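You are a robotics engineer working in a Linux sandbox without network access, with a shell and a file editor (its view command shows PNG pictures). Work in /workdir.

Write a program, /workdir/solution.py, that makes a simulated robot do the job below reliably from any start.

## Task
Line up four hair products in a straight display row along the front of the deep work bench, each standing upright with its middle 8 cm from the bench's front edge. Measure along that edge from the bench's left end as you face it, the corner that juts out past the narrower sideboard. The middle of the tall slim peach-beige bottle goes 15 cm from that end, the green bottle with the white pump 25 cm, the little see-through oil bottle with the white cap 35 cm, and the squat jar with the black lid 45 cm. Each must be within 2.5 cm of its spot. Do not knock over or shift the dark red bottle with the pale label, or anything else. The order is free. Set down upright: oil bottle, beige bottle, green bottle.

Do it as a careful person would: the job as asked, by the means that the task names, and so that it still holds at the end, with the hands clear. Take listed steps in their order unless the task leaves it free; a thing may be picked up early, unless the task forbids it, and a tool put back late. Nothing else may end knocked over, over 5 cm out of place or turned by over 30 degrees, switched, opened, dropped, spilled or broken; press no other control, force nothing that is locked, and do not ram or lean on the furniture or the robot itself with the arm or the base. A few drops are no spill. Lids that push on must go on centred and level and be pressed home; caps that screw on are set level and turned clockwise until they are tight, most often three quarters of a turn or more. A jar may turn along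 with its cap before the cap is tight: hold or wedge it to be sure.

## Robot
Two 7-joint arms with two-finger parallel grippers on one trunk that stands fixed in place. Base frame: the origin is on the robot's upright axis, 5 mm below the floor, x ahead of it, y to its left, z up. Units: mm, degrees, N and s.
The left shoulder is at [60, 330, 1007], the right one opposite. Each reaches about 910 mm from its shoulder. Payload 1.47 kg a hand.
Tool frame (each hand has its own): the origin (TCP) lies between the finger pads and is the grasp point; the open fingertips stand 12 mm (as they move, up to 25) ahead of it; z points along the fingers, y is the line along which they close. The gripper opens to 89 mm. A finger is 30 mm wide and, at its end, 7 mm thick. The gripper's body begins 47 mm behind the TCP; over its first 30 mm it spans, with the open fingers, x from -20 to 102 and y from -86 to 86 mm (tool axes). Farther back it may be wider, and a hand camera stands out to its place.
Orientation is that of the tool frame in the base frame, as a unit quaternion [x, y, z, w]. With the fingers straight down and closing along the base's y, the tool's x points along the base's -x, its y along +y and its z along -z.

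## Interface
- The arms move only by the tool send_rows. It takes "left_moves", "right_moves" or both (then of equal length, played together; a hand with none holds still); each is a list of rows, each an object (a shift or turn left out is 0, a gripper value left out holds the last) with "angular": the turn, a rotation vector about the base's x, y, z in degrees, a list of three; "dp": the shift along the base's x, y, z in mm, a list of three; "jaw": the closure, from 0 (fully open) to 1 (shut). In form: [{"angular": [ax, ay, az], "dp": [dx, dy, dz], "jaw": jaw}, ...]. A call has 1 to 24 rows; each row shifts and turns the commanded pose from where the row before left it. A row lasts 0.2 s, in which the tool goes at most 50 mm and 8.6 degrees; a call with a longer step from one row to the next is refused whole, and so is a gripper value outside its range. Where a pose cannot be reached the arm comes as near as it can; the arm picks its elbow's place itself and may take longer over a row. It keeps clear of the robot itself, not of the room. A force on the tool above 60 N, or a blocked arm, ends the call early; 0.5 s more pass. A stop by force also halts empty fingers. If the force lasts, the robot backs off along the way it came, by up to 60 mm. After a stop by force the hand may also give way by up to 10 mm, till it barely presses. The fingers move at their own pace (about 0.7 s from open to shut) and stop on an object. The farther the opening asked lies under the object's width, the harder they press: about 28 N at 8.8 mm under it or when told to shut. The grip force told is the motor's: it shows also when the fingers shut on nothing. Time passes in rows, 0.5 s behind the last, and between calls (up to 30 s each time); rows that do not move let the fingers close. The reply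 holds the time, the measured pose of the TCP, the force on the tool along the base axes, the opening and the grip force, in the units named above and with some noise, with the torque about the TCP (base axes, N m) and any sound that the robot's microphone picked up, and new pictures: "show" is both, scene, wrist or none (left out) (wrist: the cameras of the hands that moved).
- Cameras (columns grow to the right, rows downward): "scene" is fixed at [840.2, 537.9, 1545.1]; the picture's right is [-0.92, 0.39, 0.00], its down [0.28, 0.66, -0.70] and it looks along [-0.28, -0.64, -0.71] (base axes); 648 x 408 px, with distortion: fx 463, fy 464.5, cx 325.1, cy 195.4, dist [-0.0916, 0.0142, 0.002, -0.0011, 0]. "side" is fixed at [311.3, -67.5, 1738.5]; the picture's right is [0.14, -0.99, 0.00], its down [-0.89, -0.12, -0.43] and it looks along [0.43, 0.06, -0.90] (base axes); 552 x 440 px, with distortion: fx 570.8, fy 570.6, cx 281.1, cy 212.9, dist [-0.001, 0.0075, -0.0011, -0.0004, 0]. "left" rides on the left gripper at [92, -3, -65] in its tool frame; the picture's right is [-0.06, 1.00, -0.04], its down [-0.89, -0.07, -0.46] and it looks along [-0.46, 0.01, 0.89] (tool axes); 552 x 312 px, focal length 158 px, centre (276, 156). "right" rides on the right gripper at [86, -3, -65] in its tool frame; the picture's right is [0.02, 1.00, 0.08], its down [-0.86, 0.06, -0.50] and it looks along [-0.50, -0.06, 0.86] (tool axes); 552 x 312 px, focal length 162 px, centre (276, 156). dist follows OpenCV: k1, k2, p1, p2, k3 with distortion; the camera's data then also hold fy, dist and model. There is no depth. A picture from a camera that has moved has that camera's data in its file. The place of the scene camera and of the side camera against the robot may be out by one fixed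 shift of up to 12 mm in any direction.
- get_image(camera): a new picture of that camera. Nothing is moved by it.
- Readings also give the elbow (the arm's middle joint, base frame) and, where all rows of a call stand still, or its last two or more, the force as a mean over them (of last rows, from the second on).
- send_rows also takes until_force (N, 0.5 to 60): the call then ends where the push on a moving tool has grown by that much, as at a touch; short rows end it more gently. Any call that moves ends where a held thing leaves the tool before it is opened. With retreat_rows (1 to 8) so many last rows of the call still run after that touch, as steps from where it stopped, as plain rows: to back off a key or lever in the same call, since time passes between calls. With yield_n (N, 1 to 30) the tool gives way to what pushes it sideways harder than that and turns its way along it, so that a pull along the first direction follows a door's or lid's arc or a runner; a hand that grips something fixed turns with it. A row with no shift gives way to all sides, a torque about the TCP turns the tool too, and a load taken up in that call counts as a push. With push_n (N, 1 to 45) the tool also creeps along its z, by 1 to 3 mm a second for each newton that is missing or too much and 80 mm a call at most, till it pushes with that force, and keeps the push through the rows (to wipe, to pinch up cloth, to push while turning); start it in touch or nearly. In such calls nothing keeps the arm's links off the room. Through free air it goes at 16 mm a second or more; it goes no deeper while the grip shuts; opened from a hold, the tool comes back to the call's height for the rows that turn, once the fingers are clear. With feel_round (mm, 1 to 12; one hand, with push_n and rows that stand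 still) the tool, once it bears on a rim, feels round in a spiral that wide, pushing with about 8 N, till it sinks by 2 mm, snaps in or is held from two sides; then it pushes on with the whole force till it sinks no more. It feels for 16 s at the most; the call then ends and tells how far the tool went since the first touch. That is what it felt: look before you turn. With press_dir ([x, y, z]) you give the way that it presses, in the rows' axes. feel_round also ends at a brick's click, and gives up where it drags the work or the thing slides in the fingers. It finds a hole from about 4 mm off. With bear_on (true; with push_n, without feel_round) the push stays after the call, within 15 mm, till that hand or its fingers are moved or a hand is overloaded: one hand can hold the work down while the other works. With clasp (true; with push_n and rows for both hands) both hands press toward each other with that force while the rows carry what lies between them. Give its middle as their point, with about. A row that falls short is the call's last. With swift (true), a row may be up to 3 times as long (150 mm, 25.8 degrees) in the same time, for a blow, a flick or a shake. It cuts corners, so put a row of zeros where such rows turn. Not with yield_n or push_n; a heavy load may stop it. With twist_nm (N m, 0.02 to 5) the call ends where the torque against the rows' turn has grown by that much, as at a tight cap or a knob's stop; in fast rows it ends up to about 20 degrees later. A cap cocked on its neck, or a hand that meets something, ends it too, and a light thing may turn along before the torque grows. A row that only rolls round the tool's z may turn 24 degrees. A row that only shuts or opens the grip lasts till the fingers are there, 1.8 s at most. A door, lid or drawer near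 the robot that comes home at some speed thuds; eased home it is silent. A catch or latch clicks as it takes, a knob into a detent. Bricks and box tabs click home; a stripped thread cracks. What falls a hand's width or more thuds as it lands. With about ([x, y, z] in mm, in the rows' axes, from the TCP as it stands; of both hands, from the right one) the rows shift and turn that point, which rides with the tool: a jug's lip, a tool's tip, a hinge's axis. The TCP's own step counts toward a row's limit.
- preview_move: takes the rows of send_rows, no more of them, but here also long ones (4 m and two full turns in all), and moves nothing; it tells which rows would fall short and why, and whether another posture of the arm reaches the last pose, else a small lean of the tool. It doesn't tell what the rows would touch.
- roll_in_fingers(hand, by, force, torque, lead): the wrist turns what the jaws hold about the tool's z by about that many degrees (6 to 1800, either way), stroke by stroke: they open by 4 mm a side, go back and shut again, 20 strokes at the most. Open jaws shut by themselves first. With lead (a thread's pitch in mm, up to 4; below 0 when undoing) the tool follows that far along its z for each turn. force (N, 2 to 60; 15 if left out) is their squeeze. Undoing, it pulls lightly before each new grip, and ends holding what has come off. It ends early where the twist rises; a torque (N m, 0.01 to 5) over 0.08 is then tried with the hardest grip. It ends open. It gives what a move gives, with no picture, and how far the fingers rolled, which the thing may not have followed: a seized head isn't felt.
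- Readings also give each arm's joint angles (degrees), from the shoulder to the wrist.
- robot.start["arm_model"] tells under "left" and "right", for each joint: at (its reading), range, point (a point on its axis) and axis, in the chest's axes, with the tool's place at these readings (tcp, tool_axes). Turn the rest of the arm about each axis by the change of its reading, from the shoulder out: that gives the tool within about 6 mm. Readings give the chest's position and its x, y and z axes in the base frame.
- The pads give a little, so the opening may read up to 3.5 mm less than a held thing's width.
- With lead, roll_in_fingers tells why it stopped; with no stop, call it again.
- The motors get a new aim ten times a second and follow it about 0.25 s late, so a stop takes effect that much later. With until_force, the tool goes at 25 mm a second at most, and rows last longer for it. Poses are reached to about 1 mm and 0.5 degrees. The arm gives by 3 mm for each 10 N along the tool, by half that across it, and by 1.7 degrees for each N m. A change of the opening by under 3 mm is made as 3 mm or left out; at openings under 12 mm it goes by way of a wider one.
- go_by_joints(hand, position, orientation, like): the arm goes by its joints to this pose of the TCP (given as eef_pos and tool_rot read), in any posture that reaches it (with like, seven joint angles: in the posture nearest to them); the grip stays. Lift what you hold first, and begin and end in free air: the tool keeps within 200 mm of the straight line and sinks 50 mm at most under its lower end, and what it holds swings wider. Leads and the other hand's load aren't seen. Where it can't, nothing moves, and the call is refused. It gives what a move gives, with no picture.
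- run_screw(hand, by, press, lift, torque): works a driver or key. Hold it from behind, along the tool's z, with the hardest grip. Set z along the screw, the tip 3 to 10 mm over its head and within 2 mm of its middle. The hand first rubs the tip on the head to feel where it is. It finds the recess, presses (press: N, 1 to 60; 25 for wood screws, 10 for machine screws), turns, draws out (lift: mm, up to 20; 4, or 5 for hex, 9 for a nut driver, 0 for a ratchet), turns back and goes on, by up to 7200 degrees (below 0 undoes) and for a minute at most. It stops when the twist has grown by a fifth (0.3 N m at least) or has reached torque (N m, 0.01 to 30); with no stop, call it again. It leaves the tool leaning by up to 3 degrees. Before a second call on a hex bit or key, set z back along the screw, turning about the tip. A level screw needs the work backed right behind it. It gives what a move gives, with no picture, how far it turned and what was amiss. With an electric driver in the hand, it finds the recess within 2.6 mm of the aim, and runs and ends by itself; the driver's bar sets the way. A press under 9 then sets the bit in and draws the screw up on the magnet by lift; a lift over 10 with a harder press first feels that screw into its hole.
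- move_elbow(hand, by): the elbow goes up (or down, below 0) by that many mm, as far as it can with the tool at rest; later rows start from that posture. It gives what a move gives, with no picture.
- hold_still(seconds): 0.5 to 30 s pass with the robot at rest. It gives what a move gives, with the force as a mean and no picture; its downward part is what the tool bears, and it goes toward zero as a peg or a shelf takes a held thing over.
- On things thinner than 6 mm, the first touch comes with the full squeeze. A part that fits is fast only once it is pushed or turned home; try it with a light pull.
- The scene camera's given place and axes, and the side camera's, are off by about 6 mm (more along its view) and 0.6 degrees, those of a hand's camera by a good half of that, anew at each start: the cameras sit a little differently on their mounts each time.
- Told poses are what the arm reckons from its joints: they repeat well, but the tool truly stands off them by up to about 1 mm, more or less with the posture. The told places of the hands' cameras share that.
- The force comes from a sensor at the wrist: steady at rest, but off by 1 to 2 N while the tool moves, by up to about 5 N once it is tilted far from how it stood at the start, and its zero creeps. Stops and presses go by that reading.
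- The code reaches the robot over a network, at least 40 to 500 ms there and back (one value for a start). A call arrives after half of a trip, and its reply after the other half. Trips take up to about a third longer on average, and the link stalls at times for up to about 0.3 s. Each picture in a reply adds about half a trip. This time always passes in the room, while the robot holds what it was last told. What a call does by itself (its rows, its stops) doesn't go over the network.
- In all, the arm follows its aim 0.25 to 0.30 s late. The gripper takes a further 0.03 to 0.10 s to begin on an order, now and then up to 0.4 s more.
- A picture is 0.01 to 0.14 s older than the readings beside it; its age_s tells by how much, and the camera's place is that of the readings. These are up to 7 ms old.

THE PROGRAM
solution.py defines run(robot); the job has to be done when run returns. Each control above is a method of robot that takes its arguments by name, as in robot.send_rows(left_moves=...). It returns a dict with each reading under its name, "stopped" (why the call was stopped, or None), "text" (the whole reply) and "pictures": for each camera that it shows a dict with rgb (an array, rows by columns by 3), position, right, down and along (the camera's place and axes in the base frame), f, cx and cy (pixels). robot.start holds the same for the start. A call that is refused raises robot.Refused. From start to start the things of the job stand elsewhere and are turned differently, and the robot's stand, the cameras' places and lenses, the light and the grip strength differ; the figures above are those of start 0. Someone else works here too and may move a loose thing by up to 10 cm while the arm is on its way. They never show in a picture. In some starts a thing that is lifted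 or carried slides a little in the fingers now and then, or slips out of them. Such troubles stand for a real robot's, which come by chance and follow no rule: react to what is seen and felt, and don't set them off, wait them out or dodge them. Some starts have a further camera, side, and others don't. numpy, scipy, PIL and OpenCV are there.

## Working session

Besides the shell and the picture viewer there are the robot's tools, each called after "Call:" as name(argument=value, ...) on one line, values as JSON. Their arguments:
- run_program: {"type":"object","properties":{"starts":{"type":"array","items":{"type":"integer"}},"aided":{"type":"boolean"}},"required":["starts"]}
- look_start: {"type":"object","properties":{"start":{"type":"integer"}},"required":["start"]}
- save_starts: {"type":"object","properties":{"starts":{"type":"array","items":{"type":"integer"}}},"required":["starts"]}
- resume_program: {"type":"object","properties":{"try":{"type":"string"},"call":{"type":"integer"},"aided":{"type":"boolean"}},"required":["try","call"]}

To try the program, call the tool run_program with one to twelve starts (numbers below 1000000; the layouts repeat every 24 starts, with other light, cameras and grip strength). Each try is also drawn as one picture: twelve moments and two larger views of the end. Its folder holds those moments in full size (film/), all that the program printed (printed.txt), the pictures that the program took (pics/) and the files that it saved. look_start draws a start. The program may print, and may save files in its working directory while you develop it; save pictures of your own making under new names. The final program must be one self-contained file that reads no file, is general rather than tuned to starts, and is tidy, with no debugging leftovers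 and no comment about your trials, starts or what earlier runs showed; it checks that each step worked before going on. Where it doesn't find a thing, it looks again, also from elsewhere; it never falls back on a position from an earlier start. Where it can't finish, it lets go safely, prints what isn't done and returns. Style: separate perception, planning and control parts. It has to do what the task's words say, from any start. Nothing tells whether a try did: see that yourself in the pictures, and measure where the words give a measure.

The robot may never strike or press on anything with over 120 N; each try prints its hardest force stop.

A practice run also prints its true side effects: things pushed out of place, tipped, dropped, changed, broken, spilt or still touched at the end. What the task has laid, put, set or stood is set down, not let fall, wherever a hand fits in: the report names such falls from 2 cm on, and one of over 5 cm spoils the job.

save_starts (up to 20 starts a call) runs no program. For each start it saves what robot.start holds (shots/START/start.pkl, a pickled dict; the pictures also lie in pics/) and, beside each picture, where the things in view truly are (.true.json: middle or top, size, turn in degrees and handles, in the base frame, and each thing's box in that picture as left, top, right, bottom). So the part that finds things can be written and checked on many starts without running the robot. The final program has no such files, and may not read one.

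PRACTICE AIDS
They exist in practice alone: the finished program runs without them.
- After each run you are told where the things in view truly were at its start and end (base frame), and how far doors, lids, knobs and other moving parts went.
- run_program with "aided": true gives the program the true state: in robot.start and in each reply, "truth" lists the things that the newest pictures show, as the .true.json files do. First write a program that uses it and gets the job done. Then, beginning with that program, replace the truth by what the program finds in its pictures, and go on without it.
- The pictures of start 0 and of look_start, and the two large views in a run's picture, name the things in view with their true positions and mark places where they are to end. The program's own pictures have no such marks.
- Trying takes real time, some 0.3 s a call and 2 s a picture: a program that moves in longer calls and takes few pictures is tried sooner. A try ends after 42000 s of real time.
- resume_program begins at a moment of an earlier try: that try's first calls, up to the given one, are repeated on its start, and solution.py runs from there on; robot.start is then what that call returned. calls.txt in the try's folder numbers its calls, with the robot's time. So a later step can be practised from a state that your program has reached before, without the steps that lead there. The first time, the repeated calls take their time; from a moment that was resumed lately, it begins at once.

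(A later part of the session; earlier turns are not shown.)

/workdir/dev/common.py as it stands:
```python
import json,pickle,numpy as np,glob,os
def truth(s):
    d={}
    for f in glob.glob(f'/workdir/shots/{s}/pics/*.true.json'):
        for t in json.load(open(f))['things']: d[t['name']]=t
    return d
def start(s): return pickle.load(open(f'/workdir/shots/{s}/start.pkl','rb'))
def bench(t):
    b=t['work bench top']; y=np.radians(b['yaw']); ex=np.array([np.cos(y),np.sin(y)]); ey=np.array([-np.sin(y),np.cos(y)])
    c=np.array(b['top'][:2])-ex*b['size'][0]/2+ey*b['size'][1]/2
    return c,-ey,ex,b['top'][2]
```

```bash
cd /workdir; cut -c1-700 runs/005_start1/printed.txt | head -26; ls runs/005_start1 runs/005_start1/*/; cat runs/005_start1/calls.txt
cat > dev/kin.py <<'E'
import numpy as np
from scipy.spatial.transform import Rotation as Rot
def R_of(yaw,pitch,roll=0):
    y,p=np.radians([yaw,pitch]); h=np.array([np.cos(y),np.sin(y),0]); up=np.array([0,0,1.])
    z=np.cos(p)*h-np.sin(p)*up; x=np.sin(p)*h+np.cos(p)*up
    return np.c_[x,np.cross(z,x),z]@Rot.from_euler('z',roll,degrees=True).as_matrix()
class Arm:
    def __init__(s,st,hand):
        m=st['arm_model'][hand]; A=np.array(st['chest axes']); o=np.array(st['chest position'])
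        s.q0=np.radians(m['at']); s.lim=np.radians(m['range']); s.pt=np.array(m['point'])@A+o; s.ax=np.array(m['axis'])@A
        s.ax/=np.linalg.norm(s.ax,axis=1)[:,None]
        s.tcp=np.array(m['tcp'])@A+o; s.R=(np.array(m['tool_axes'])@A).T
    def fk(s,q):
        q=np.atleast_2d(q); n=len(q); R=np.tile(np.eye(3),(n,1,1)); t=np.zeros((n,3)); P=[];A=[]
        for j in range(7):
            p=R@s.pt[j]+t; P.append(p); A.append(R@s.ax[j])
            R=R@Rot.from_rotvec((q[:,j]-s.q0[j])[:,None]*s.ax[j]).as_matrix(); t=p-R@s.pt[j]
        return R@s.tcp+t,R@s.R,np.stack(P,1),np.stack(A,1)
    def ik(s,p,R,q,it=60):
        q=np.array(np.atleast_2d(q),float)
        for _ in range(it):
            t,Rt,P,A=s.fk(q)
            e=np.c_[(p-t)/300,Rot.from_matrix(R@Rt.transpose(0,2,1)).as_rotvec()]
            J=np.concatenate([np.cross(A,t[:,None]-P)/300,A],2)
            d=(J@np.linalg.solve(J.transpose(0,2,1)@J+0.003*np.eye(6),e[...,None]))[...,0]
            q=np.clip(q+d/np.maximum(1,np.abs(d).max(1,keepdims=True)/0.3),s.lim[:,0],s.lim[:,1])
        return q,np.linalg.norm(e,axis=1)*300
E
cd dev; python3 -c "
from common import *; from kin import *
np.set_printoptions(suppress=True,precision=0,linewidth=200)
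st=start(1)
for h,y in (('left',330),('right',-330)):
  a=Arm(st,h)
  if h=='left': print(a.fk(np.radians([22.9, -4.9, -1.9, 67.4, -4.0, 108.0, 19.6]))[0]); 
  print(a.fk(np.zeros(7))[0],a.fk(np.zeros(7))[2],a.fk(np.zeros(7))[3])
for z in (850,920,1100):
 for pitch in (0,20,35,50,70,90):
  xs=np.arange(300,1050,10); p=np.c_[xs,xs*0-330,xs*0+z]
  q,e=a.ik(p,R_of(0,pitch),np.tile(np.radians([0,0,0,90,0,90,0]),(len(xs),1)))
  ok=e<1; print(z,pitch,xs[ok].min()-60,xs[ok].max()-60,np.degrees(q[ok][0]),np.degrees(q[ok][-1]))
"
```

```text
/workdir/runs/005_start1 ['Refused', 'start']
dict_keys(['stopped', 'text', 'time', 'left_eef_pos', 'left_tool_rot', 'left_force', 'left_wrist_torque', 'left_finger_gap', 'left_gripper_force', 'left_joint angles', 'left_elbow', 'right_eef_pos', 'right_tool_rot', 'right_force', 'right_wrist_torque', 'right_finger_gap', 'right_gripper_force', 'right_joint angles', 'right_elbow', "left joints allow a turn about the tool's z of", "right joints allow a turn about the tool's z of", 'chest position', 'chest axes', 'truth', 'pictures'])
time: 1.8
left_eef_pos: [359.6, 153.7, 1299.1]
left_tool_rot: [0.0, 1.0, -0.001, 0.0]
left_force: [0.2, -0.2, -0.3]
left_wrist_torque: [0.03, 0.02, 0.0]
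left_finger_gap: 88.8
left_gripper_force: 0.1
left_joint angles: [49.9, -7.3, -16.2, 66.2, -2.3, 120.7, -147.3]
left_elbow: [78.9, 329.8, 1303.9]
right_eef_pos: [382.7, -273.6, 1227.3]
right_tool_rot: [0.001, 1.0, 0.001, 0.0]
right_force: [0.2, 0.1, -0.5]
right_wrist_torque: [0.0, 0.02, 0.0]
right_finger_gap: 88.8
right_gripper_force: 0.0
right_joint angles: [35.4, -21.9, -17.2, 93.4, -6.5, 107.5, -162.5]
right_elbow: [18.0, -378.9, 1297.9]
left joints allow a turn about the tool's z of: [30.0, -320.0]
right joints allow a turn about the tool's z of: [360.0, -70.0]
chest position: [0.1, -0.2, 1006.8]
chest axes: [[1.0, -0.0001, -0.0002], [0.0001, 1.0, -0.0001], [0.0002, 0.0001, 1.0]]
{'stopped': None, 'text': 'left hand would fall short: row 1, 2, 3 (row 1: the arm is stretched; short by 99.0 mm and 0.0 degrees; no clear posture reaches the last pose from here)', 'left hand would fall short': 'row 1, 2, 3 (row 1: the arm is stretched; short by 99.0 mm and 0.0 degrees; no clear posture reaches the last pose from here)', 'truth': [{'name': 'pomade jar', 'centre': [763.0, 70.0, 835.0], 'size': [76.0, 76.0, 60.0], 'yaw': 0.0, 'tilt': 0, 'foot_top_z': [805.0, 865.0]}, {'name': 'work bench top', 'top': [960.0, -321.0, 805.0], 'size': [760.0, 1320.0], 'yaw': 0.0}, {'name': 'hair oil bottle', 'centre': [693.0, -154.0, 853.0], 'size': [36.0, 36.0, 96.0], 'yaw': 126.0, 'tilt': 0, 
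{'stopped': None, 'text': 'every row is in reach', 'every row is in reach': '', 'truth': [{'name': 'pomade jar', 'centre': [763.0, 70.0, 835.0], 'size': [76.0, 76.0, 60.0], 'yaw': 0.0, 'tilt': 0, 'foot_top_z': [805.0, 865.0]}, {'name': 'work bench top', 'top': [960.0, -321.0, 805.0], 'size': [760.0, 1320.0], 'yaw': 0.0}, {'name': 'hair oil bottle', 'centre': [693.0, -154.0, 853.0], 'size': [36.0, 36.0, 96.0], 'yaw': 126.0, 'tilt': 0, 'foot_top_z': [805.0, 901.0]}, {'name': 'leave-in milk bottle', 'centre': [681.0, 153.0, 895.0], 'size': [43.0, 43.0, 180.0], 'yaw': 170.0, 'tilt': 0, 'foot_top_z': [805.0, 985.0]}, {'name': 'argan serum bottle', 'centre': [772.0, 173.0, 894.0], 'size': [59.0, 5
time: 7.2
runs/005_start1:
calls.txt
film
film.png
pics
printed.txt
solution.py

runs/005_start1/film/:
00_0s.png
01_0s.png
02_0s.png
03_7s.png
04_7s.png
05_7s.png
06_7s.png
07_7s.png
08_7s.png
09_8s.png
10_8s.png
11_8s.png

runs/005_start1/pics/:
000_left.json
000_left.png
000_right.json
000_right.png
000_scene.json
000_scene.png
000_side.json
000_side.png
1 1.8 s send_rows
2 2.4 s preview_move
3 2.8 s preview_move
4 7.2 s go_by_joints
[[ 450.  200. 1300.]]
[[ -41.  330. 1889.]] [[[  60.  330. 1007.]
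  [  60.  330. 1007.]
  [  60.  330. 1300.]
  [ 112.  330. 1300.]
  [  35.  330. 1642.]
  [  35.  330. 1642.]
  [ -41.  330. 1739.]]] [[[ 0.  0. -1.]
  [-0.  1.  0.]
  [ 0. -0. -1.]
  [-0.  1.  0.]
  [-0.  0. -1.]
  [-0.  1.  0.]
  [-0.  0. -1.]]]
[[ -41. -330. 1889.]] [[[  60. -330. 1007.]
  [  60. -330. 1007.]
  [  60. -330. 1300.]
  [ 112. -330. 1300.]
  [  35. -330. 1642.]
  [  35. -330. 1642.]
  [ -41. -330. 1739.]]] [[[ 0.  0.  1.]
  [-0.  1.  0.]
  [-0. -0.  1.]
  [-0.  1. -0.]
  [ 0. -0.  1.]
  [-0.  1.  0.]
  [ 0. -0.  1.]]]
850 0 570 850 [ -0.  57.   0. 128.   0. -95.  -0.] [  0.  96.  -0.  33.   0. -38.   0.]
850 20 410 890 [ -0.  37.   0. 166.   0. -94.  -0.] [ 0. 90. -0. 28.  0. -8.  0.]
850 35 360 890 [ -0.  13.   0. 180.   0. -68.  -0.] [ 0. 86. -0. 24. -0. 15.  0.]
850 50 350 860 [ -0. -15.   0. 181.   0. -26.   0.] [ 0. 73. -0. 38. -0. 29.  0.]
850 70 280 800 [  0. -44.   0. 181.   0.  23.   0.] [ 0. 70. -0. 34. -0. 57.  0.]
850 90 240 710 [  0. -39.   0. 171.   0.  48.   0.] [ 0. 62. -0. 42.  0. 77.  0.]
920 0 530 870 [ -0.  41.   0. 143.   0. -95.  -0.] [  0.  87.  -0.  37.   0. -34.   0.]
920 20 370 900 [ -0.  11.   0. 181.   0. -82.  -0.] [ 0. 81. -0. 33. -0. -4.  0.]
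920 35 380 890 [ -0. -19.   0. 181.   0. -37.   0.] [ 0. 73. -0. 37. -0. 15.  0.]
920 50 340 860 [ -0. -46.   0. 181.   0.   5.   0.] [ 0. 69. -0. 35. -0. 37.  0.]
920 70 240 790 [  0. -74.   0. 179.   0.  55.   0.] [ 0. 63. -0. 35. -0. 62.  0.]
920 90 240 700 [  0. -47.   0. 163.   0.  64.   0.] [ 0. 58. -0. 37.  0. 85.  0.]
1100 0 380 890 [ -0. -30.   0. 181.   0. -61.   0.] [  0.  70.  -0.  38.   0. -18.   0.]
1100 20 340 890 [ -0. -75.   0. 181.   0.   4.   0.] [ 0. 61. -0. 41. -0.  9.  0.]
1100 35 240 870 [   0. -105.    0.  173.    0.   56.    0.] [ 0. 61. -0. 30. -0. 34.  0.]
1100 50 240 820 [  0. -86.   0. 162.   0.  65.   0.] [ 0. 54. -0. 32. -0. 54.  0.]
1100 70 240 730 [  0. -65.   0. 146.   0.  79.   0.] [ 0. 48. -0. 31. -0. 81.  0.]
1100 90 240 630 [  0. -46.   0. 132.   0.  93.   0.] [  0.  48.   0.  23.  -0. 109.   0.]
```

```bash
cd /workdir; cat > solution.py <<'E'
import numpy as np, pickle, os
from scipy.spatial.transform import Rotation as Rot
def R_of(yaw,pitch,roll=0):
    y,p=np.radians([yaw,pitch]); h=np.array([np.cos(y),np.sin(y),0]); up=np.array([0,0,1.])
    z=np.cos(p)*h-np.sin(p)*up; x=np.sin(p)*h+np.cos(p)*up
    return np.c_[x,np.cross(z,x),z]@Rot.from_euler('z',roll,degrees=True).as_matrix()
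def run(robot):
    log=[]; S={'r':robot.start}
    def go(hand,p,R,like=None):
        kw={} if like is None else dict(like=like)
        S['r']=r=robot.go_by_joints(hand=hand,position=list(map(float,p)),orientation=Rot.from_matrix(R).as_quat().tolist(),**kw)
        print(r[hand+'_joint angles']); return r
    def line(hand,p,R,jaw=None):
        r=S['r']; dp=np.array(p)-r[hand+'_eef_pos']; w=(Rot.from_matrix(R)*Rot.from_quat(r[hand+'_tool_rot']).inv()).as_rotvec(degrees=True)
        n=int(max(np.linalg.norm(dp)/35,np.linalg.norm(w)/8))+1
        row={'dp':(dp/n).tolist(),'angular':(w/n).tolist()}
        if jaw is not None: row['jaw']=jaw
        S['r']=r=robot.send_rows(**{hand+'_moves':[row]*n}); print(r['stopped'],r[hand+'_eef_pos'],r[hand+'_joint angles'],r[hand+'_finger_gap'],r[hand+'_force']); return r
    def pic(cam):
        g=robot.get_image(camera=cam); log.append((cam,{k:v for k,v in S['r'].items() if k!='pictures'},g['pictures'][cam])); return g
    S['r']=robot.send_rows(left_moves=[{'dp':[0,0,40]}]*5,right_moves=[{'dp':[0,-38,30]}]*5)
    go('left',[450,200,1300],R_of(0,80),[0,-20,0,100,0,60,0])
    line('left',[760,87,1330],R_of(-19,0))
    g=pic('side'); print(g.keys(), g['text']); pic('scene'); pic('left')
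    for j in (0.35,0.6,1):
        S['r']=r=robot.send_rows(left_moves=[{'jaw':j}]); print(r['left_finger_gap'],r['left_gripper_force']); pic('side'); pic('left')
    line('left',[760,87,1330],R_of(-19,0,90),0); pic('side'); pic('scene')
    line('left',[760,87,1330],R_of(-19,0,0),0)
    line('left',[760,87,1330],R_of(-19,0,-90),0.5); pic('side'); pic('scene')
    line('left',[620,150,1100],R_of(0,45),0); pic('left')
    go('right',[450,-300,1250],R_of(0,70),[0,-20,0,100,0,40,0])
    line('right',[600,-200,1100],R_of(0,45),0); pic('right'); pic('scene')
    pickle.dump(log,open('log.pkl','wb'))
E
```

```text
(no output)
```

Call:
run_program(starts=[1], aided=true)

```text
start 1: the program ran to its end; ended at 47 s after 28 calls; force stops 0; side effects: none; picture: runs/006_start1/film.png
truly, at the start (base frame, mm): pomade jar middle [763.0, 70.0, 835.0], turned 0.0 degrees; work bench top top [960.0, -321.0, 805.0], turned 0.0 degrees; hair oil bottle middle [693.0, -154.0, 853.0], turned 126.0 degrees; leave-in milk bottle middle [681.0, 153.0, 895.0], turned 170.0 degrees; argan serum bottle middle [772.0, 173.0, 894.0], turned -12.0 degrees; colour rinse bottle middle [632.0, -299.0, 879.0], turned -125.0 degrees; leave-in milk bottle cap middle [681.0, 153.0, 971.0], turned 170.0 degrees; colour rinse bottle cap middle [632.0, -299.0, 946.0], turned -125.0 degrees; hair oil bottle cap middle [693.0, -154.0, 896.0], turned 126.0 degrees; argan serum pump middle [770.0, 167.0, 1003.0], slid to -0.0 (shut 0.0, open 13.0)
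truly, at the end (base frame, mm): pomade jar middle [763.0, 70.0, 835.0], turned 0.0 degrees; work bench top top [960.0, -321.0, 805.0], turned 0.0 degrees; hair oil bottle middle [693.0, -154.0, 853.0], turned 126.0 degrees; leave-in milk bottle middle [681.0, 153.0, 895.0], turned 170.0 degrees; argan serum bottle middle [772.0, 173.0, 894.0], turned -12.0 degrees; colour rinse bottle middle [632.0, -299.0, 879.0], turned -125.0 degrees; leave-in milk bottle cap middle [681.0, 153.0, 971.0], turned 170.0 degrees; argan serum pump middle [770.0, 167.0, 1003.0], slid to -0.0 (shut 0.0, open 13.0); colour rinse bottle cap middle [632.0, -299.0, 946.0], turned -125.0 degrees; hair oil bottle cap middle [693.0, -154.0, 896.0], turned 126.0 degrees; pomade jar lid middle [763.0, 70.0, 861.0], turned 0.0 degrees; left nape hair section middle [893.0, -301.0, 1077.0], its own corners [[890.0, -328.0, 1188.0], [909.0, -279.0, 1188.0], [901.0, -275.0, 964.0], [885.0, -325.0, 964.0]], 8% lying open; centre crown hair section middle [890.0, -331.0, 1108.0], its own corners [[927.0, -353.0, 1229.0], [927.0, -309.0, 1229.0], [885.0, -308.0, 975.0], [885.0, -352.0, 975.0]], 19% lying open; right nape hair section middle [893.0, -361.0, 1077.0], its own corners [[908.0, -383.0, 1188.0], [890.0, -334.0, 1188.0], [885.0, -336.0, 964.0], [900.0, -386.0, 964.0]], 7% lying open; left crown hair section middle [931.0, -260.0, 1108.0], its own corners [[931.0, -303.0, 1229.0], [968.0, -279.0, 1229.0], [947.0, -243.0, 975.0], [910.0, -266.0, 974.0]], 20% lying open; left back hair section middle [932.0, -256.0, 1077.0], its own corners [[912.0, -275.0, 1188.0], [958.0, -249.0, 1188.0], [955.0, -242.0, 964.0], [910.0, -269.0, 964.0]], 7% lying open
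truly, parts that move: argan serum pump slides from 0 (shut) to 13 (open) mm: -0 at the start, -0 to -0 on the way, -0 at the end
[23.4, -4.8, -2.4, 67.2, -3.9, 108.2, 19.3]
None [761.0, 86.4, 1328.7] [24.4, 19.0, -10.5, 85.3, -17.9, -14.6, 20.9] 88.8 [1.3, -1.1, 0.2]
dict_keys(['stopped', 'text', 'taken', 'truth', 'pictures']) taken
58.0 0.1
36.0 0.1
0.0 22.8
None [760.7, 87.0, 1330.2] [31.8, 21.9, -28.4, 77.2, -56.1, -16.4, -24.5] 88.8 [0.9, -1.0, 0.9]
None [759.0, 86.2, 1329.6] [23.2, 18.6, -8.6, 85.9, -16.3, -15.0, 18.6] 88.8 [1.0, -1.1, 0.7]
None [760.1, 88.1, 1329.5] [14.1, 19.0, 11.6, 84.9, 24.2, -14.9, 62.7] 43.9 [0.9, -1.0, 0.9]
None [619.6, 150.8, 1100.4] [-14.4, -6.8, 33.2, 120.1, -26.0, 24.7, 39.8] 88.8 [0.5, -0.4, 0.2]
[-0.9, -24.9, 4.1, 100.2, 0.7, 85.0, 3.1]
None [599.3, -200.0, 1100.7] [-7.1, -13.5, 20.9, 128.0, -16.4, 21.3, 28.3] 88.8 [1.3, 1.5, -0.3]
```

```bash
cd /workdir/dev; cat >> common.py <<'E'
import cv2
from scipy.spatial.transform import Rotation as Rot
np.set_printoptions(suppress=True,precision=1,linewidth=200)
def proj(p,X):
    d=np.asarray(X,float)-p['position']; z=d@p['along']; x=d@p['right']/z; y=d@p['down']/z
    if p.get('dist') is not None:
        k1,k2,p1,p2,k3=p['dist']; r=x*x+y*y; g=1+r*(k1+r*(k2+r*k3)); x,y=x*g+2*p1*x*y+p2*(r+2*x*x),y*g+p1*(r+2*y*y)+2*p2*x*y
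    return np.stack([p['cx']+p['f']*x-.5,p['cy']+p.get('fy',p['f'])*y-.5],-1),z
def rect(p,X):
    uv,z=proj(p,X); uv[z<1]=-9; uv=uv.astype(np.float32)
    return cv2.remap(np.ascontiguousarray(p['rgb'][:,:,::-1]),uv[...,0],uv[...,1],cv2.INTER_CUBIC)
def tile(ims,n):
    h=max(i.shape[0] for i in ims); w=max(i.shape[1] for i in ims); o=np.zeros((h*((len(ims)+n-1)//n),w*n,3),np.uint8)
    for k,i in enumerate(ims): o[k//n*h:k//n*h+i.shape[0],k%n*w:k%n*w+i.shape[1]]=i if i.ndim==3 else i[...,None]
    return o
E
python3 -c "
from common import *
L=pickle.load(open('../runs/006_start1/log.pkl','rb'))
ims=[]
for cam,r,p in L:
    if cam!='side': continue
    R=Rot.from_quat(r['left_tool_rot']).as_matrix(); t=np.array(r['left_eef_pos'])
    a=1 if abs(R[2,0])>.7 else 0
    zz,aa=np.meshgrid(np.arange(-270,50,.5),np.arange(-130,130,.5))
    im=rect(p,t+zz[...,None]*R[:,2]+aa[...,None]*R[:,a]); im=(255*(im/255)**.6).astype(np.uint8)
    o=im.copy()
    for z in range(-260,50,20): cv2.line(o,((z+270)*2,0),((z+270)*2,520),(0,255,255) if z else (0,0,255)); cv2.putText(im,str(z),((z+270)*2-12,10),0,.33,(0,255,0))
    for y in range(-120,130,20): cv2.line(o,(0,(y+130)*2),(640,(y+130)*2),(0,255,255) if y else (0,0,255)); cv2.putText(im,str(y),(610,(y+130)*2),0,.33,(0,255,0))
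    im=cv2.addWeighted(im,.75,o,.25,0); cv2.putText(im,'xy'[a]+str(r['left_finger_gap']),(10,40),0,.7,(0,0,255),2); ims.append(im)
cv2.imwrite('g.png',tile(ims,3))
cv2.imwrite('g2.png',tile([p['rgb'][:,:,::-1] for c,r,p in L if c!='side'][1:],3))
"
```

```text
(no output)
```

View /workdir/dev/g.png

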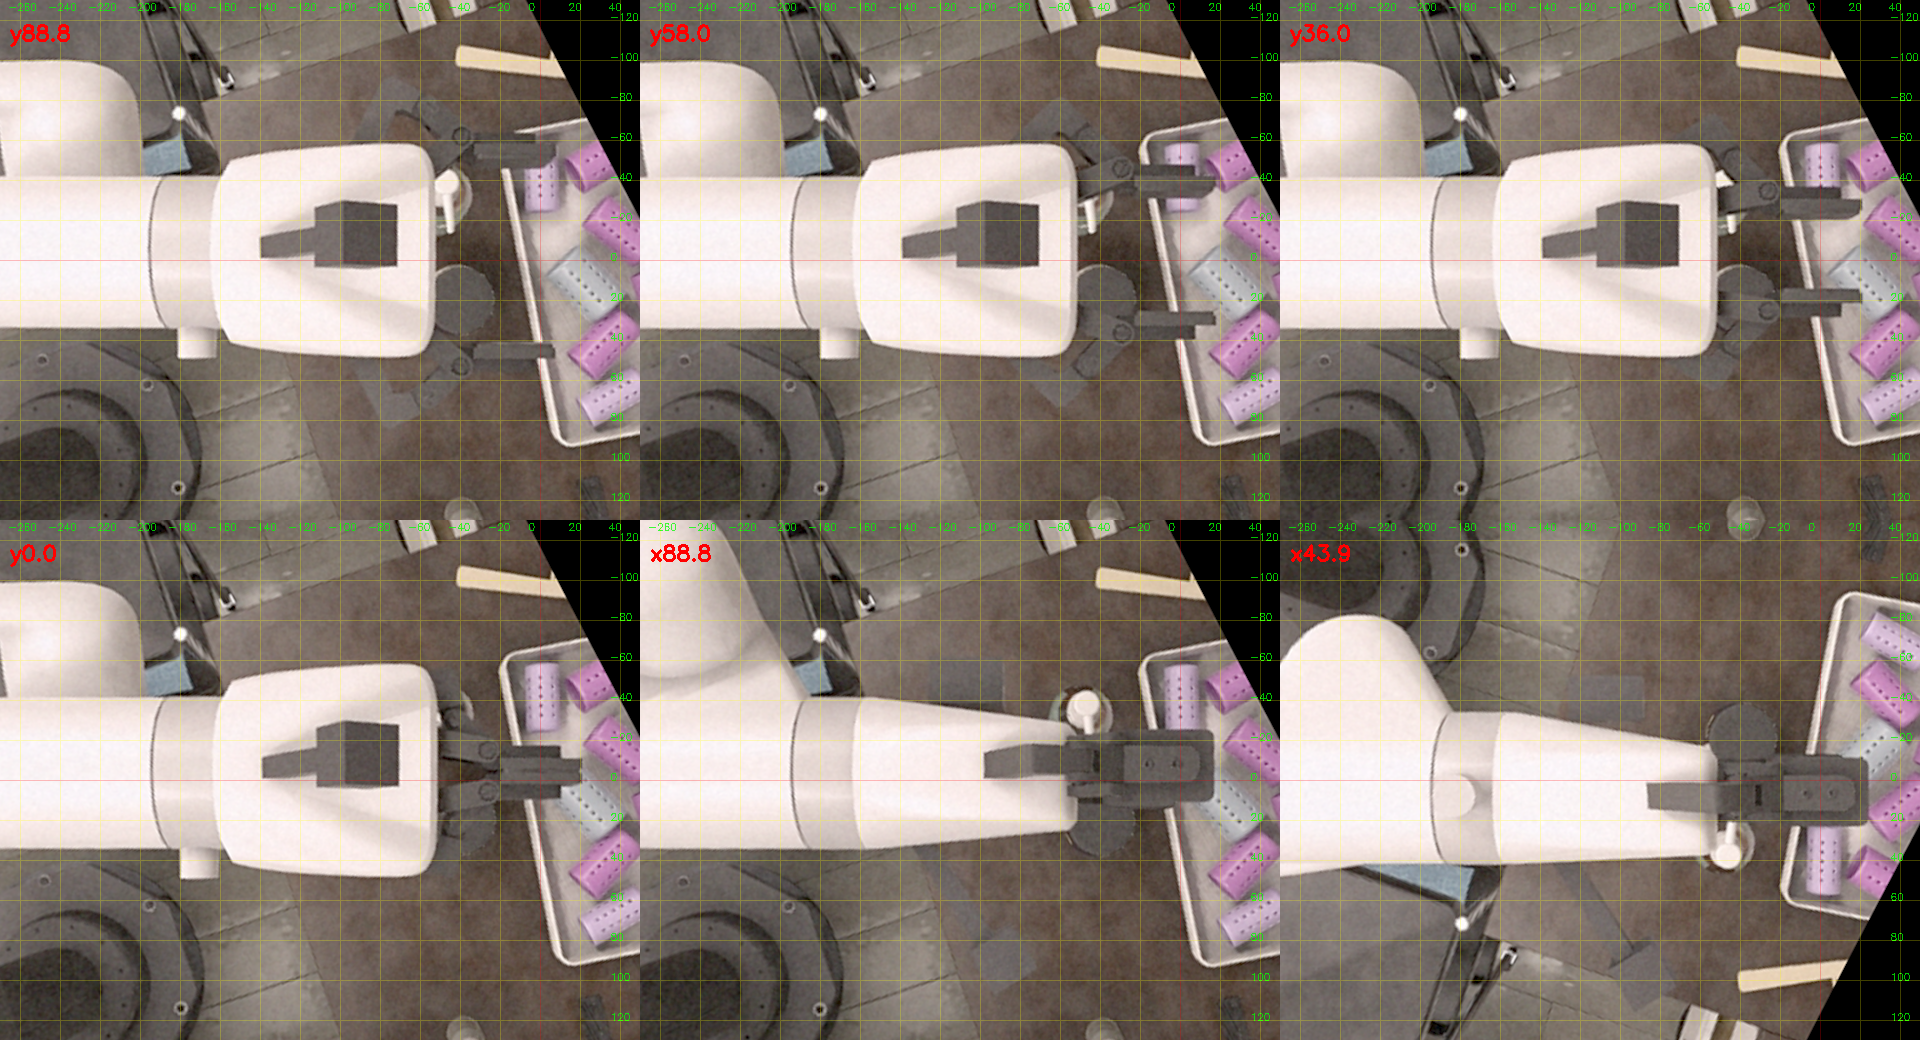

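View /workdir/dev/g2.png

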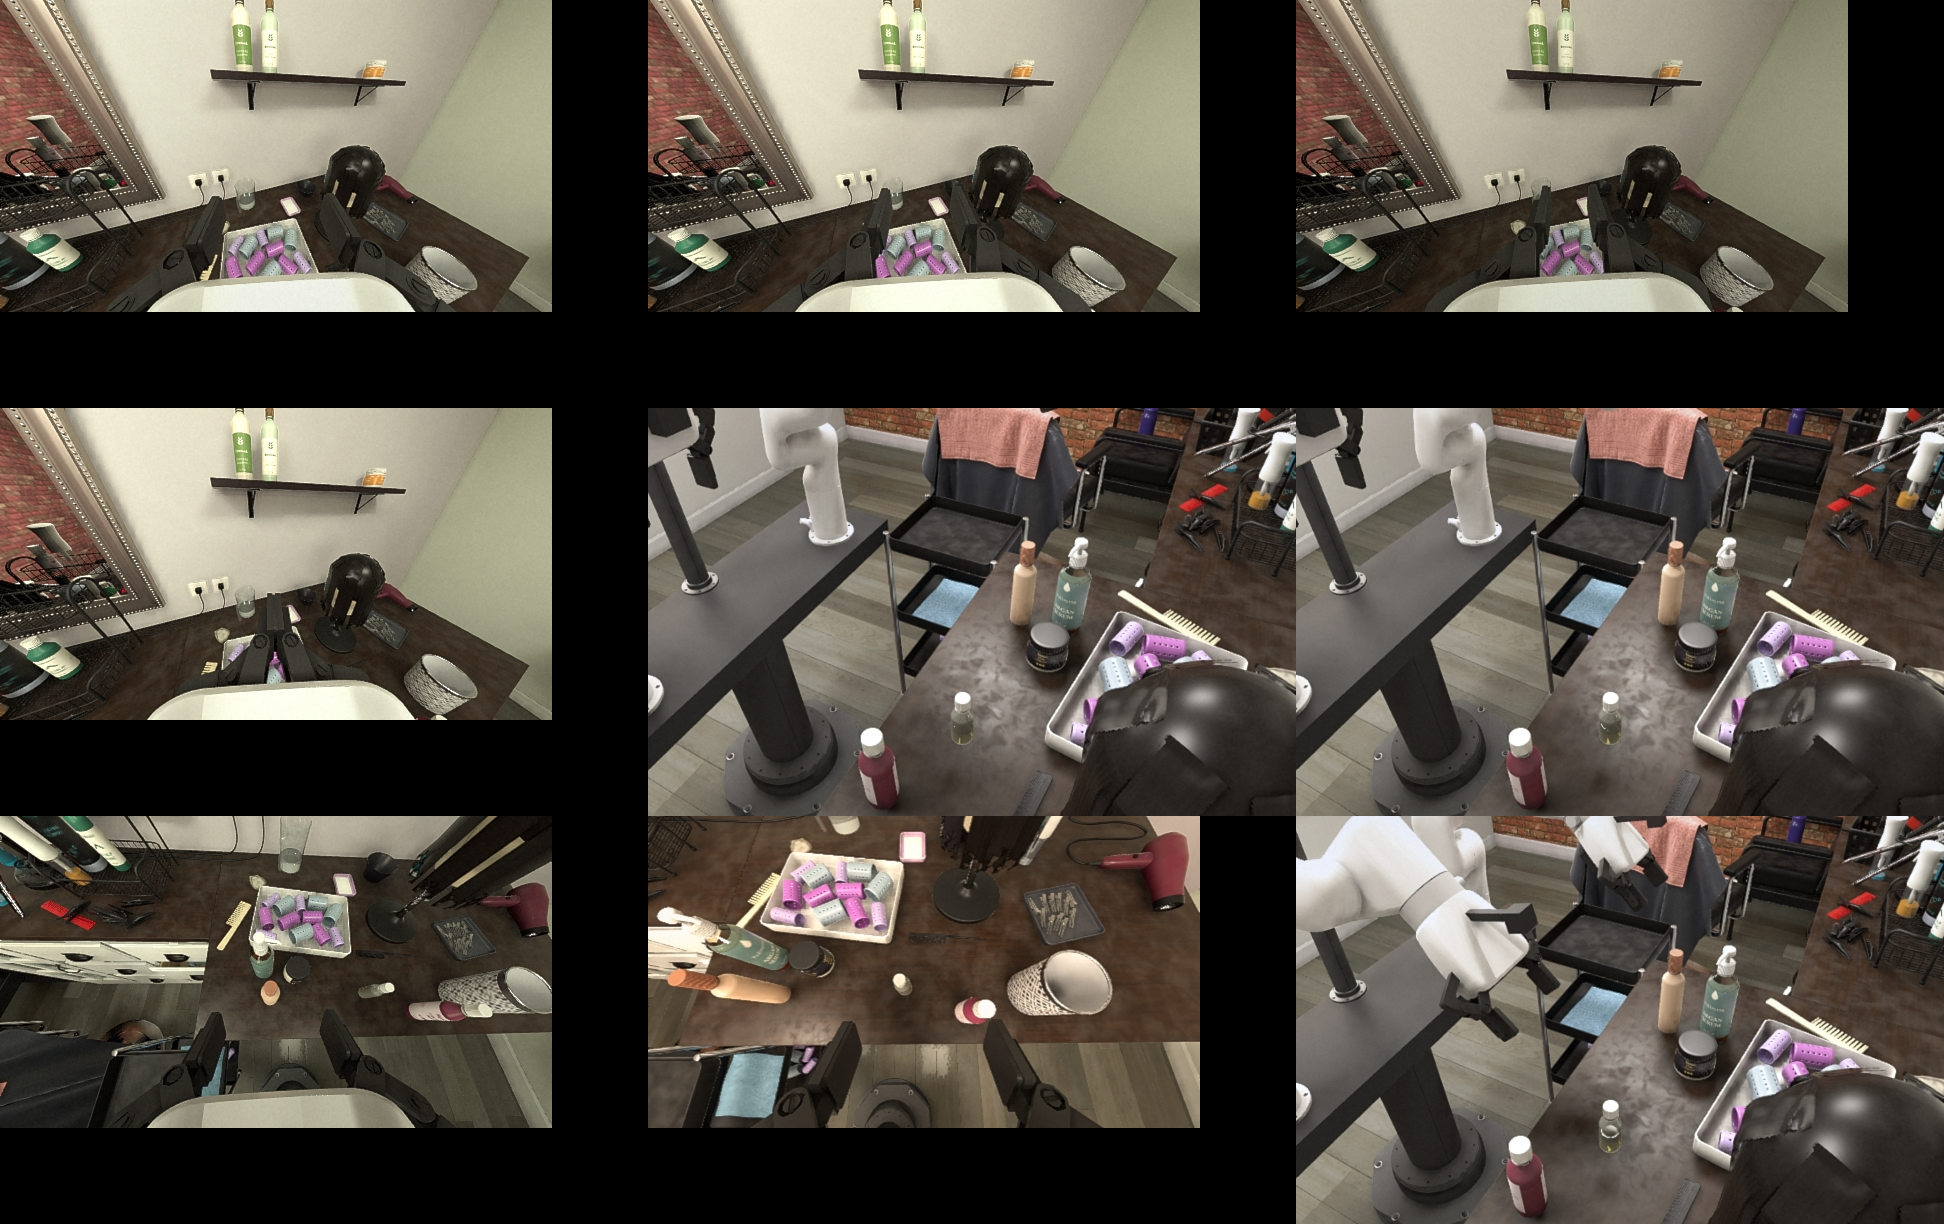

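```bash
cd /workdir; cat > solution.py <<'E'
import numpy as np, pickle, os
from scipy.spatial.transform import Rotation as Rot
def R_of(yaw,pitch,roll=0):
    y,p=np.radians([yaw,pitch]); h=np.array([np.cos(y),np.sin(y),0]); up=np.array([0,0,1.])
    z=np.cos(p)*h-np.sin(p)*up; x=np.sin(p)*h+np.cos(p)*up
    return np.c_[x,np.cross(z,x),z]
SH={'left':np.array([60,330.]),'right':np.array([60,-330.])}
def run(robot):
    log=[]; S={'r':robot.start}; T={t['name']:t for t in robot.start['truth']}
    def rec(tag,r):
        for t in r['truth']: T[t['name']]=t
        for c,p in r['pictures'].items(): log.append((tag,c,{k:v for k,v in S['r'].items() if k not in('pictures','text','truth')},p))
    rec('start',robot.start)
    def line(hand,p,R):
        r=S['r']; dp=np.array(p)-r[hand+'_eef_pos']; w=(Rot.from_matrix(R)*Rot.from_quat(r[hand+'_tool_rot']).inv()).as_rotvec(degrees=True)
        n=int(max(np.linalg.norm(dp)/40,np.linalg.norm(w)/8))+1
        row={'dp':(dp/n).tolist(),'angular':(w/n).tolist()}
        S['r']=r=robot.send_rows(**{hand+'_moves':[row]*n+[{}]})
        e=np.linalg.norm(np.array(p)-r[hand+'_eef_pos'])
        if e>3 or r['stopped']: print(hand,'short',e,r['stopped'],r[hand+'_joint angles'])
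    def pic(tag,cam): rec(tag,robot.get_image(camera=cam))
    REST={'left':([400,330,1270],R_of(-15,45)),'right':([400,-330,1270],R_of(-5,50))}
    for h in SH:
        r=S['r']; p=np.array(r[h+'_eef_pos']); p[2]=1230; line(h,p,Rot.from_quat(r[h+'_tool_rot']).as_matrix())
        a=np.mean(S['r'][h+" joints allow a turn about the tool's z of"])
        S['r']=robot.send_rows(**{h+'_moves':[{'angular':[0,0,-a/10]}]*10})
        line(h,*REST[h])
    for h in SH: pic('rest',h)
    b=T['work bench top']; yaw=b['yaw']; y=np.radians(yaw); v=np.array([np.cos(y),np.sin(y)]); u=np.array([np.sin(y),-np.cos(y)])
    c=np.array(b['top'][:2])-v*(b['size'][0]/2+20)-u*(b['size'][1]/2+30); z=b['top'][2]
    last=None
    for uu,vv,hh in ((50,70,400),(270,110,400),(490,50,400),(710,90,400)):
        xy=c+u*uu+v*vv; h=min(SH,key=lambda h:np.linalg.norm(SH[h]-xy))
        if last and last!=h: line(last,*REST[last])
        last=h
        d=xy-SH[h]; rad=np.degrees(np.arctan2(d[1],d[0])); dist=np.linalg.norm(d)
        R=R_of((rad+yaw)/2,np.interp(dist,[700,850],[58,40]))
        line(h,np.r_[xy,z+hh]-R@[90,0,-65],R); pic('survey',h)
    pickle.dump((log,T),open('log.pkl','wb'))
E
```

```text
(no output)
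```

Call:
run_program(starts=[11,5], aided=true)

```text
start 11: the program ran to its end; ended at 26 s after 16 calls; force stops 0; side effects: none; picture: runs/007_start11/film.png
truly, at the start (base frame, mm): pomade jar middle [536.0, -579.0, 851.0], turned -47.0 degrees; work bench top top [388.0, -991.0, 821.0], turned -47.0 degrees; hair oil bottle middle [348.0, -703.0, 869.0], turned 170.0 degrees; leave-in milk bottle middle [519.0, -453.0, 911.0], turned -142.0 degrees; argan serum bottle middle [693.0, -480.0, 910.0], turned 75.0 degrees; colour rinse bottle middle [250.0, -725.0, 895.0], turned -173.0 degrees; leave-in milk bottle cap middle [519.0, -453.0, 987.0], turned -142.0 degrees; hair oil bottle cap middle [348.0, -703.0, 912.0], turned 170.0 degrees; colour rinse bottle cap middle [250.0, -725.0, 962.0], turned -173.0 degrees; pomade jar lid middle [536.0, -579.0, 877.0], turned -47.0 degrees; argan serum pump middle [699.0, -482.0, 1019.0], slid to -0.0 (shut 0.0, open 13.0); small hair roller middle [636.0, -601.0, 843.0], turned -36.0 degrees; large hair roller middle [605.0, -707.0, 850.0], turned 6.0 degrees; left nape hair section middle [357.0, -929.0, 1093.0], its own corners [[336.0, -945.0, 1204.0], [384.0, -925.0, 1204.0], [381.0, -917.0, 980.0], [334.0, -939.0, 980.0]], 8% lying open; left back hair section middle [417.0, -926.0, 1093.0], its own corners [[390.0, -925.0, 1204.0], [439.0, -940.0, 1204.0], [442.0, -933.0, 980.0], [392.0, -919.0, 980.0]], 7% lying open; left crown hair section middle [413.0, -928.0, 1124.0], its own corners [[382.0, -957.0, 1245.0], [425.0, -969.0, 1245.0], [437.0, -928.0, 991.0], [394.0, -917.0, 990.0]], 20% lying open
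truly, at the end (base frame, mm): pomade jar middle [536.0, -579.0, 851.0], turned -47.0 degrees; work bench top top [388.0, -991.0, 821.0], turned -47.0 degrees; hair oil bottle middle [348.0, -703.0, 869.0], turned 170.0 degrees; leave-in milk bottle middle [519.0, -453.0, 911.0], turned -142.0 degrees; argan serum bottle middle [693.0, -480.0, 910.0], turned 75.0 degrees; colour rinse bottle middle [250.0, -725.0, 895.0], turned -173.0 degrees; colour rinse bottle cap middle [250.0, -725.0, 962.0], turned -173.0 degrees; centre crown hair section middle [334.0, -947.0, 1124.0], its own corners [[342.0, -989.0, 1245.0], [375.0, -959.0, 1245.0], [346.0, -928.0, 991.0], [314.0, -958.0, 991.0]], 19% lying open; left nape hair section middle [357.0, -929.0, 1093.0], its own corners [[336.0, -945.0, 1204.0], [384.0, -925.0, 1204.0], [381.0, -917.0, 980.0], [334.0, -939.0, 980.0]], 8% lying open; right nape hair section middle [313.0, -970.0, 1093.0], its own corners [[308.0, -996.0, 1204.0], [331.0, -949.0, 1204.0], [326.0, -947.0, 980.0], [300.0, -992.0, 980.0]], 7% lying open; hair oil bottle cap middle [348.0, -703.0, 912.0], turned 170.0 degrees; right crown hair section middle [308.0, -1025.0, 1124.0], its own corners [[349.0, -1040.0, 1245.0], [340.0, -996.0, 1245.0], [298.0, -1004.0, 991.0], [307.0, -1047.0, 990.0]], 20% lying open; left crown hair section middle [413.0, -928.0, 1124.0], its own corners [[382.0, -957.0, 1245.0], [425.0, -969.0, 1245.0], [437.0, -928.0, 991.0], [394.0, -917.0, 990.0]], 20% lying open; left back hair section middle [417.0, -926.0, 1093.0], its own corners [[390.0, -925.0, 1204.0], [439.0, -940.0, 1204.0], [442.0, -933.0, 980.0], [392.0, -919.0, 980.0]], 7% lying open; wig middle [391.0, -1009.0, 1140.0], turned to -0.0 degrees (shut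 0.0, open 360.0); rat-tail comb middle [325.0, -884.0, 823.0], turned 41.0 degrees
truly, parts that move: argan serum pump slides from 0 (shut) to 13 (open) mm: -0 at the start, -0 to -0 on the way, -0 at the end; wig turns from 0 (shut) to 360 (open) degrees: -0 at the start, -0 to -0 on the way, -0 at the end

start 5: the program ran to its end; ended at 27 s after 17 calls; force stops 0; side effects: none; picture: runs/007_start5/film.png
truly, at the start (base frame, mm): pomade jar middle [769.0, 3.0, 842.0], turned -2.0 degrees; work bench top top [957.0, -393.0, 812.0], turned -2.0 degrees; hair oil bottle middle [907.0, -267.0, 860.0], turned 83.0 degrees; leave-in milk bottle middle [664.0, 14.0, 902.0], turned -5.0 degrees; argan serum bottle middle [608.0, 250.0, 901.0], turned 42.0 degrees; colour rinse bottle middle [654.0, -310.0, 886.0], turned 65.0 degrees; argan serum pump middle [612.0, 245.0, 1010.0], slid to -0.0 (shut 0.0, open 13.0); leave-in milk bottle cap middle [664.0, 14.0, 977.0], turned -5.0 degrees; colour rinse bottle cap middle [654.0, -310.0, 952.0], turned 65.0 degrees
truly, at the end (base frame, mm): pomade jar middle [769.0, 3.0, 842.0], turned -2.0 degrees; work bench top top [957.0, -393.0, 812.0], turned -2.0 degrees; hair oil bottle middle [907.0, -267.0, 860.0], turned 83.0 degrees; leave-in milk bottle middle [664.0, 14.0, 902.0], turned -5.0 degrees; argan serum bottle middle [608.0, 250.0, 901.0], turned 42.0 degrees; colour rinse bottle middle [654.0, -310.0, 886.0], turned 65.0 degrees; colour rinse bottle cap middle [654.0, -310.0, 952.0], turned 65.0 degrees; centre crown hair section middle [887.0, -401.0, 1115.0], its own corners [[923.0, -424.0, 1236.0], [925.0, -380.0, 1236.0], [882.0, -379.0, 981.0], [881.0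, -422.0, 981.0]], 19% lying open; right nape hair section middle [889.0, -431.0, 1084.0], its own corners [[904.0, -454.0, 1195.0], [887.0, -404.0, 1195.0], [882.0, -406.0, 971.0], [896.0, -456.0, 971.0]], 7% lying open; left nape hair section middle [891.0, -371.0, 1084.0], its own corners [[887.0, -398.0, 1195.0], [907.0, -350.0, 1195.0], [899.0, -346.0, 971.0], [882.0, -395.0, 971.0]], 8% lying open; patterned tin middle [720.0, -532.0, 878.0], turned -46.0 degrees; left crown hair section middle [930.0, -331.0, 1114.0], its own corners [[929.0, -374.0, 1236.0], [967.0, -352.0, 1236.0], [946.0, -315.0, 981.0], [909.0, -337.0, 981.0]], 20% lying open; left back hair section middle [931.0, -327.0, 1084.0], its own corners [[911.0, -345.0, 1195.0], [957.0, -321.0, 1195.0], [954.0, -314.0, 971.0], [909.0, -339.0, 971.0]], 7% lying open; argan serum pump middle [612.0, 245.0, 1010.0], slid to -0.0 (shut 0.0, open 13.0); wig middle [972.0, -404.0, 1131.0], turned to -0.0 degrees (shut 0.0, open 360.0); rat-tail comb middle [836.0, -362.0, 814.0], turned 86.0 degrees
truly, parts that move: argan serum pump slides from 0 (shut) to 13 (open) mm: -0 at the start, -0 to -0 on the way, -0 at the end; wig turns from 0 (shut) to 360 (open) degrees: -0 at the start, -0 to -0 on the way, -0 at the end
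```

```bash
cd /workdir/dev; python3 -c "
from common import *
ims=[]
for d in ('007_start11','007_start5'):
    L,T=pickle.load(open(f'../runs/{d}/log.pkl','rb'))
    for tag,c,r,p in L:
        if tag!='start': ims.append(p['rgb'][:,:,::-1]); print(c,r[c+'_joint angles'],r[c+'_elbow'])
cv2.imwrite('g2.png',tile(ims,3))
"
```

```text
left [40.3, -58.8, -20.3, 125.6, -24.8, 65.6, 7.8] [-100.0, 490.0, 1201.0]
right [-22.3, -50.4, 11.3, 122.1, 13.8, 67.6, -7.3] [-115.2, -247.1, 1233.8]
right [-44.8, -15.5, 47.9, 114.3, -3.8, 47.7, 29.6] [56.1, -270.9, 1299.0]
right [-41.3, -36.2, 20.3, 134.8, 7.6, 47.9, 8.7] [-28.1, -227.8, 1272.9]
right [-50.3, -58.1, 0.5, 147.4, 1.9, 59.0, -2.6] [-81.0, -159.9, 1206.0]
right [-57.8, -37.0, -19.8, 135.2, -5.3, 48.6, -12.6] [-28.1, -224.1, 1271.0]
left [19.4, -53.5, -13.1, 126.3, -5.9, 61.4, -7.1] [-128.9, 408.9, 1222.1]
right [16.3, -48.5, -5.5, 121.5, -15.8, 68.5, 16.8] [-116.1, -387.0, 1239.9]
left [18.5, -9.0, -10.2, 115.9, -5.2, 41.1, 6.3] [68.2, 337.0, 1303.9]
left [27.2, 10.0, 0.8, 93.7, -10.5, 45.6, 20.0] [151.2, 282.1, 1287.0]
right [24.0, -12.4, -5.9, 119.2, -11.1, 41.8, 17.6] [52.2, -339.9, 1304.1]
right [15.1, -10.2, -21.4, 116.4, -3.1, 41.3, -0.8] [61.1, -350.0, 1303.8]
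```

View /workdir/dev/g2.png

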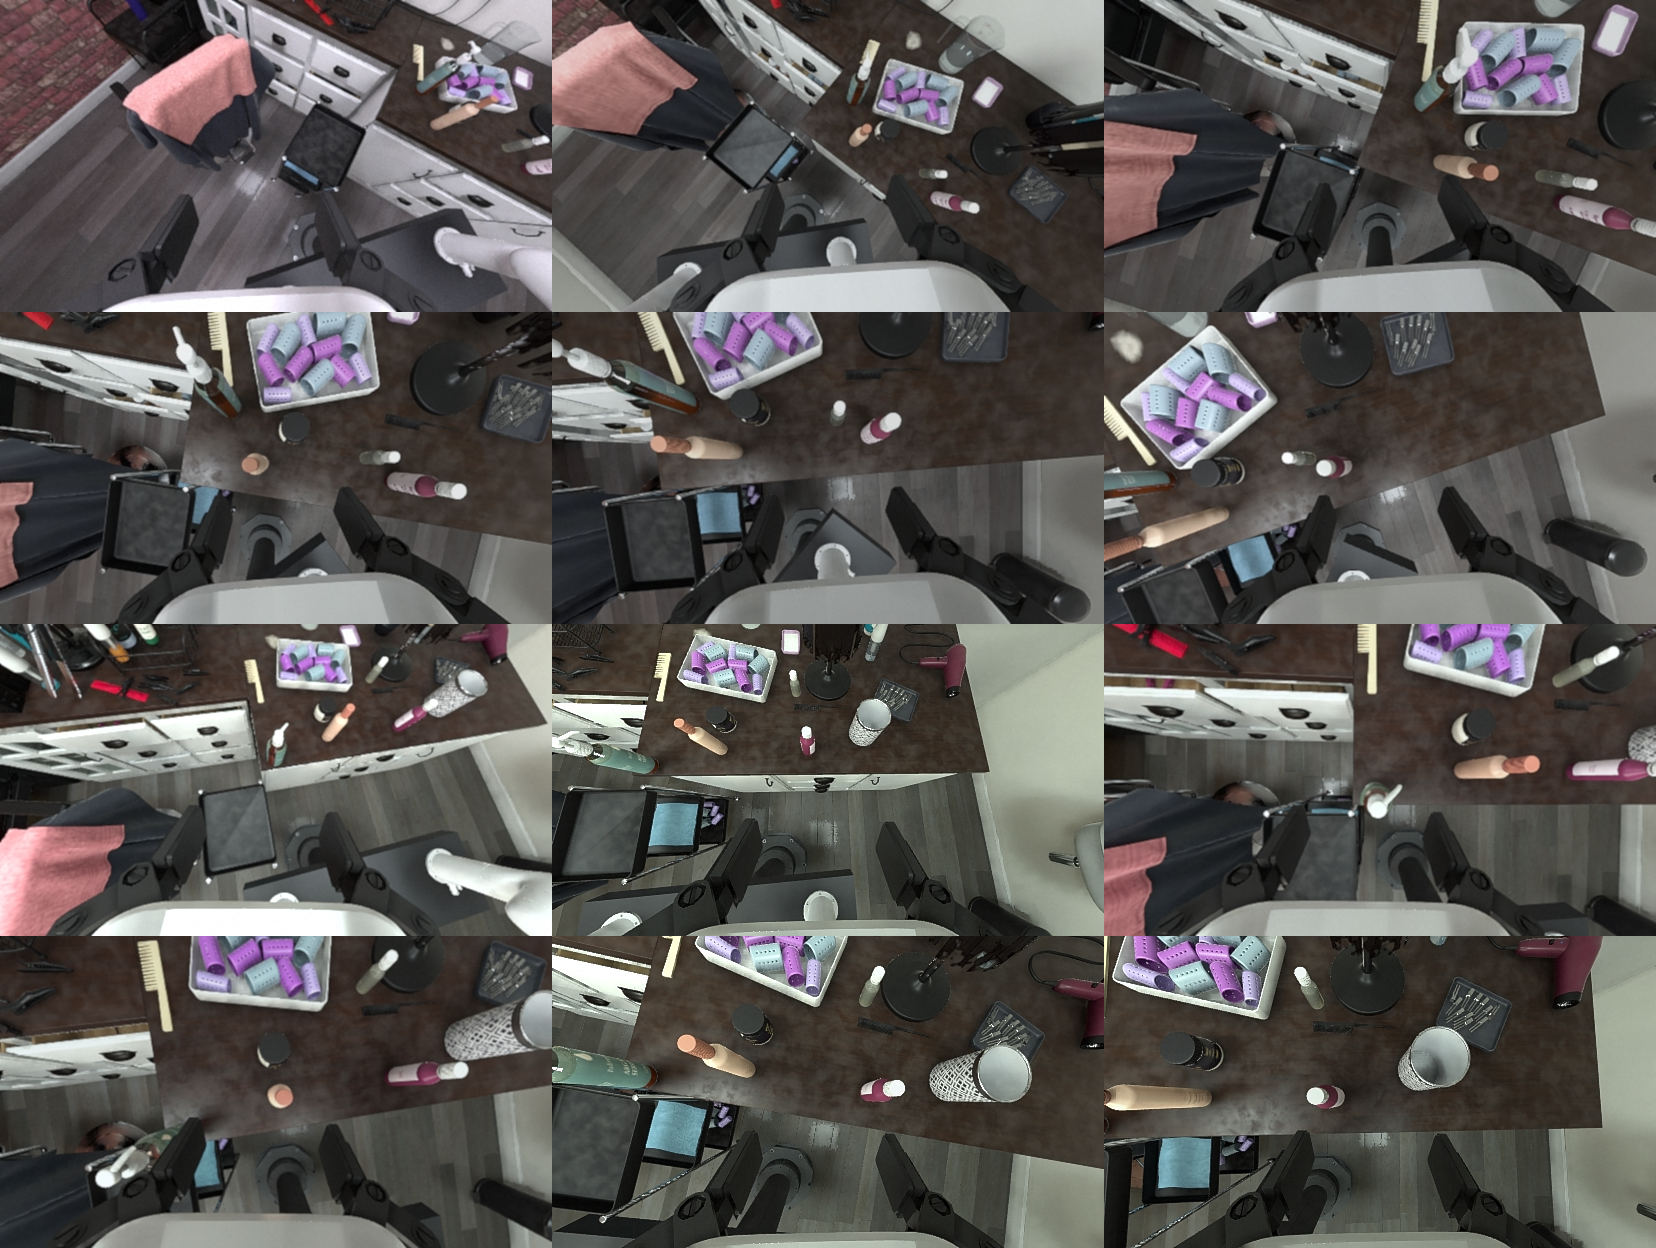

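```bash
cd /workdir; cp solution.py dev/collect0.py; python3 - <<'E'
s=open('solution.py').read()
a=s.index("    for uu,vv,hh in"); b=s.index("    pickle.dump")
s=s[:a]+'''    for n,h,hd in (('argan serum bottle','left',-5),('pomade jar','left',-25),('leave-in milk bottle','left',-15),('colour rinse bottle','right',0),('hair oil bottle','right',-5)):
        if last and last!=h: line(last,*REST[last])
        last=h
        R=R_of(hd,15); xy=np.array(T[n]['centre'][:2])-R[:2,2]*(100 if n[0] in 'alc' else 75)
        line(h,np.r_[xy-R[:2,2]*60,z+200],R); line(h,np.r_[xy,z+55],R); pic(n,h); line(h,np.r_[xy-R[:2,2]*60,z+200],R)
'''+s[b:]
open('solution.py','w').write(s)
E
```

```text
(no output)
```

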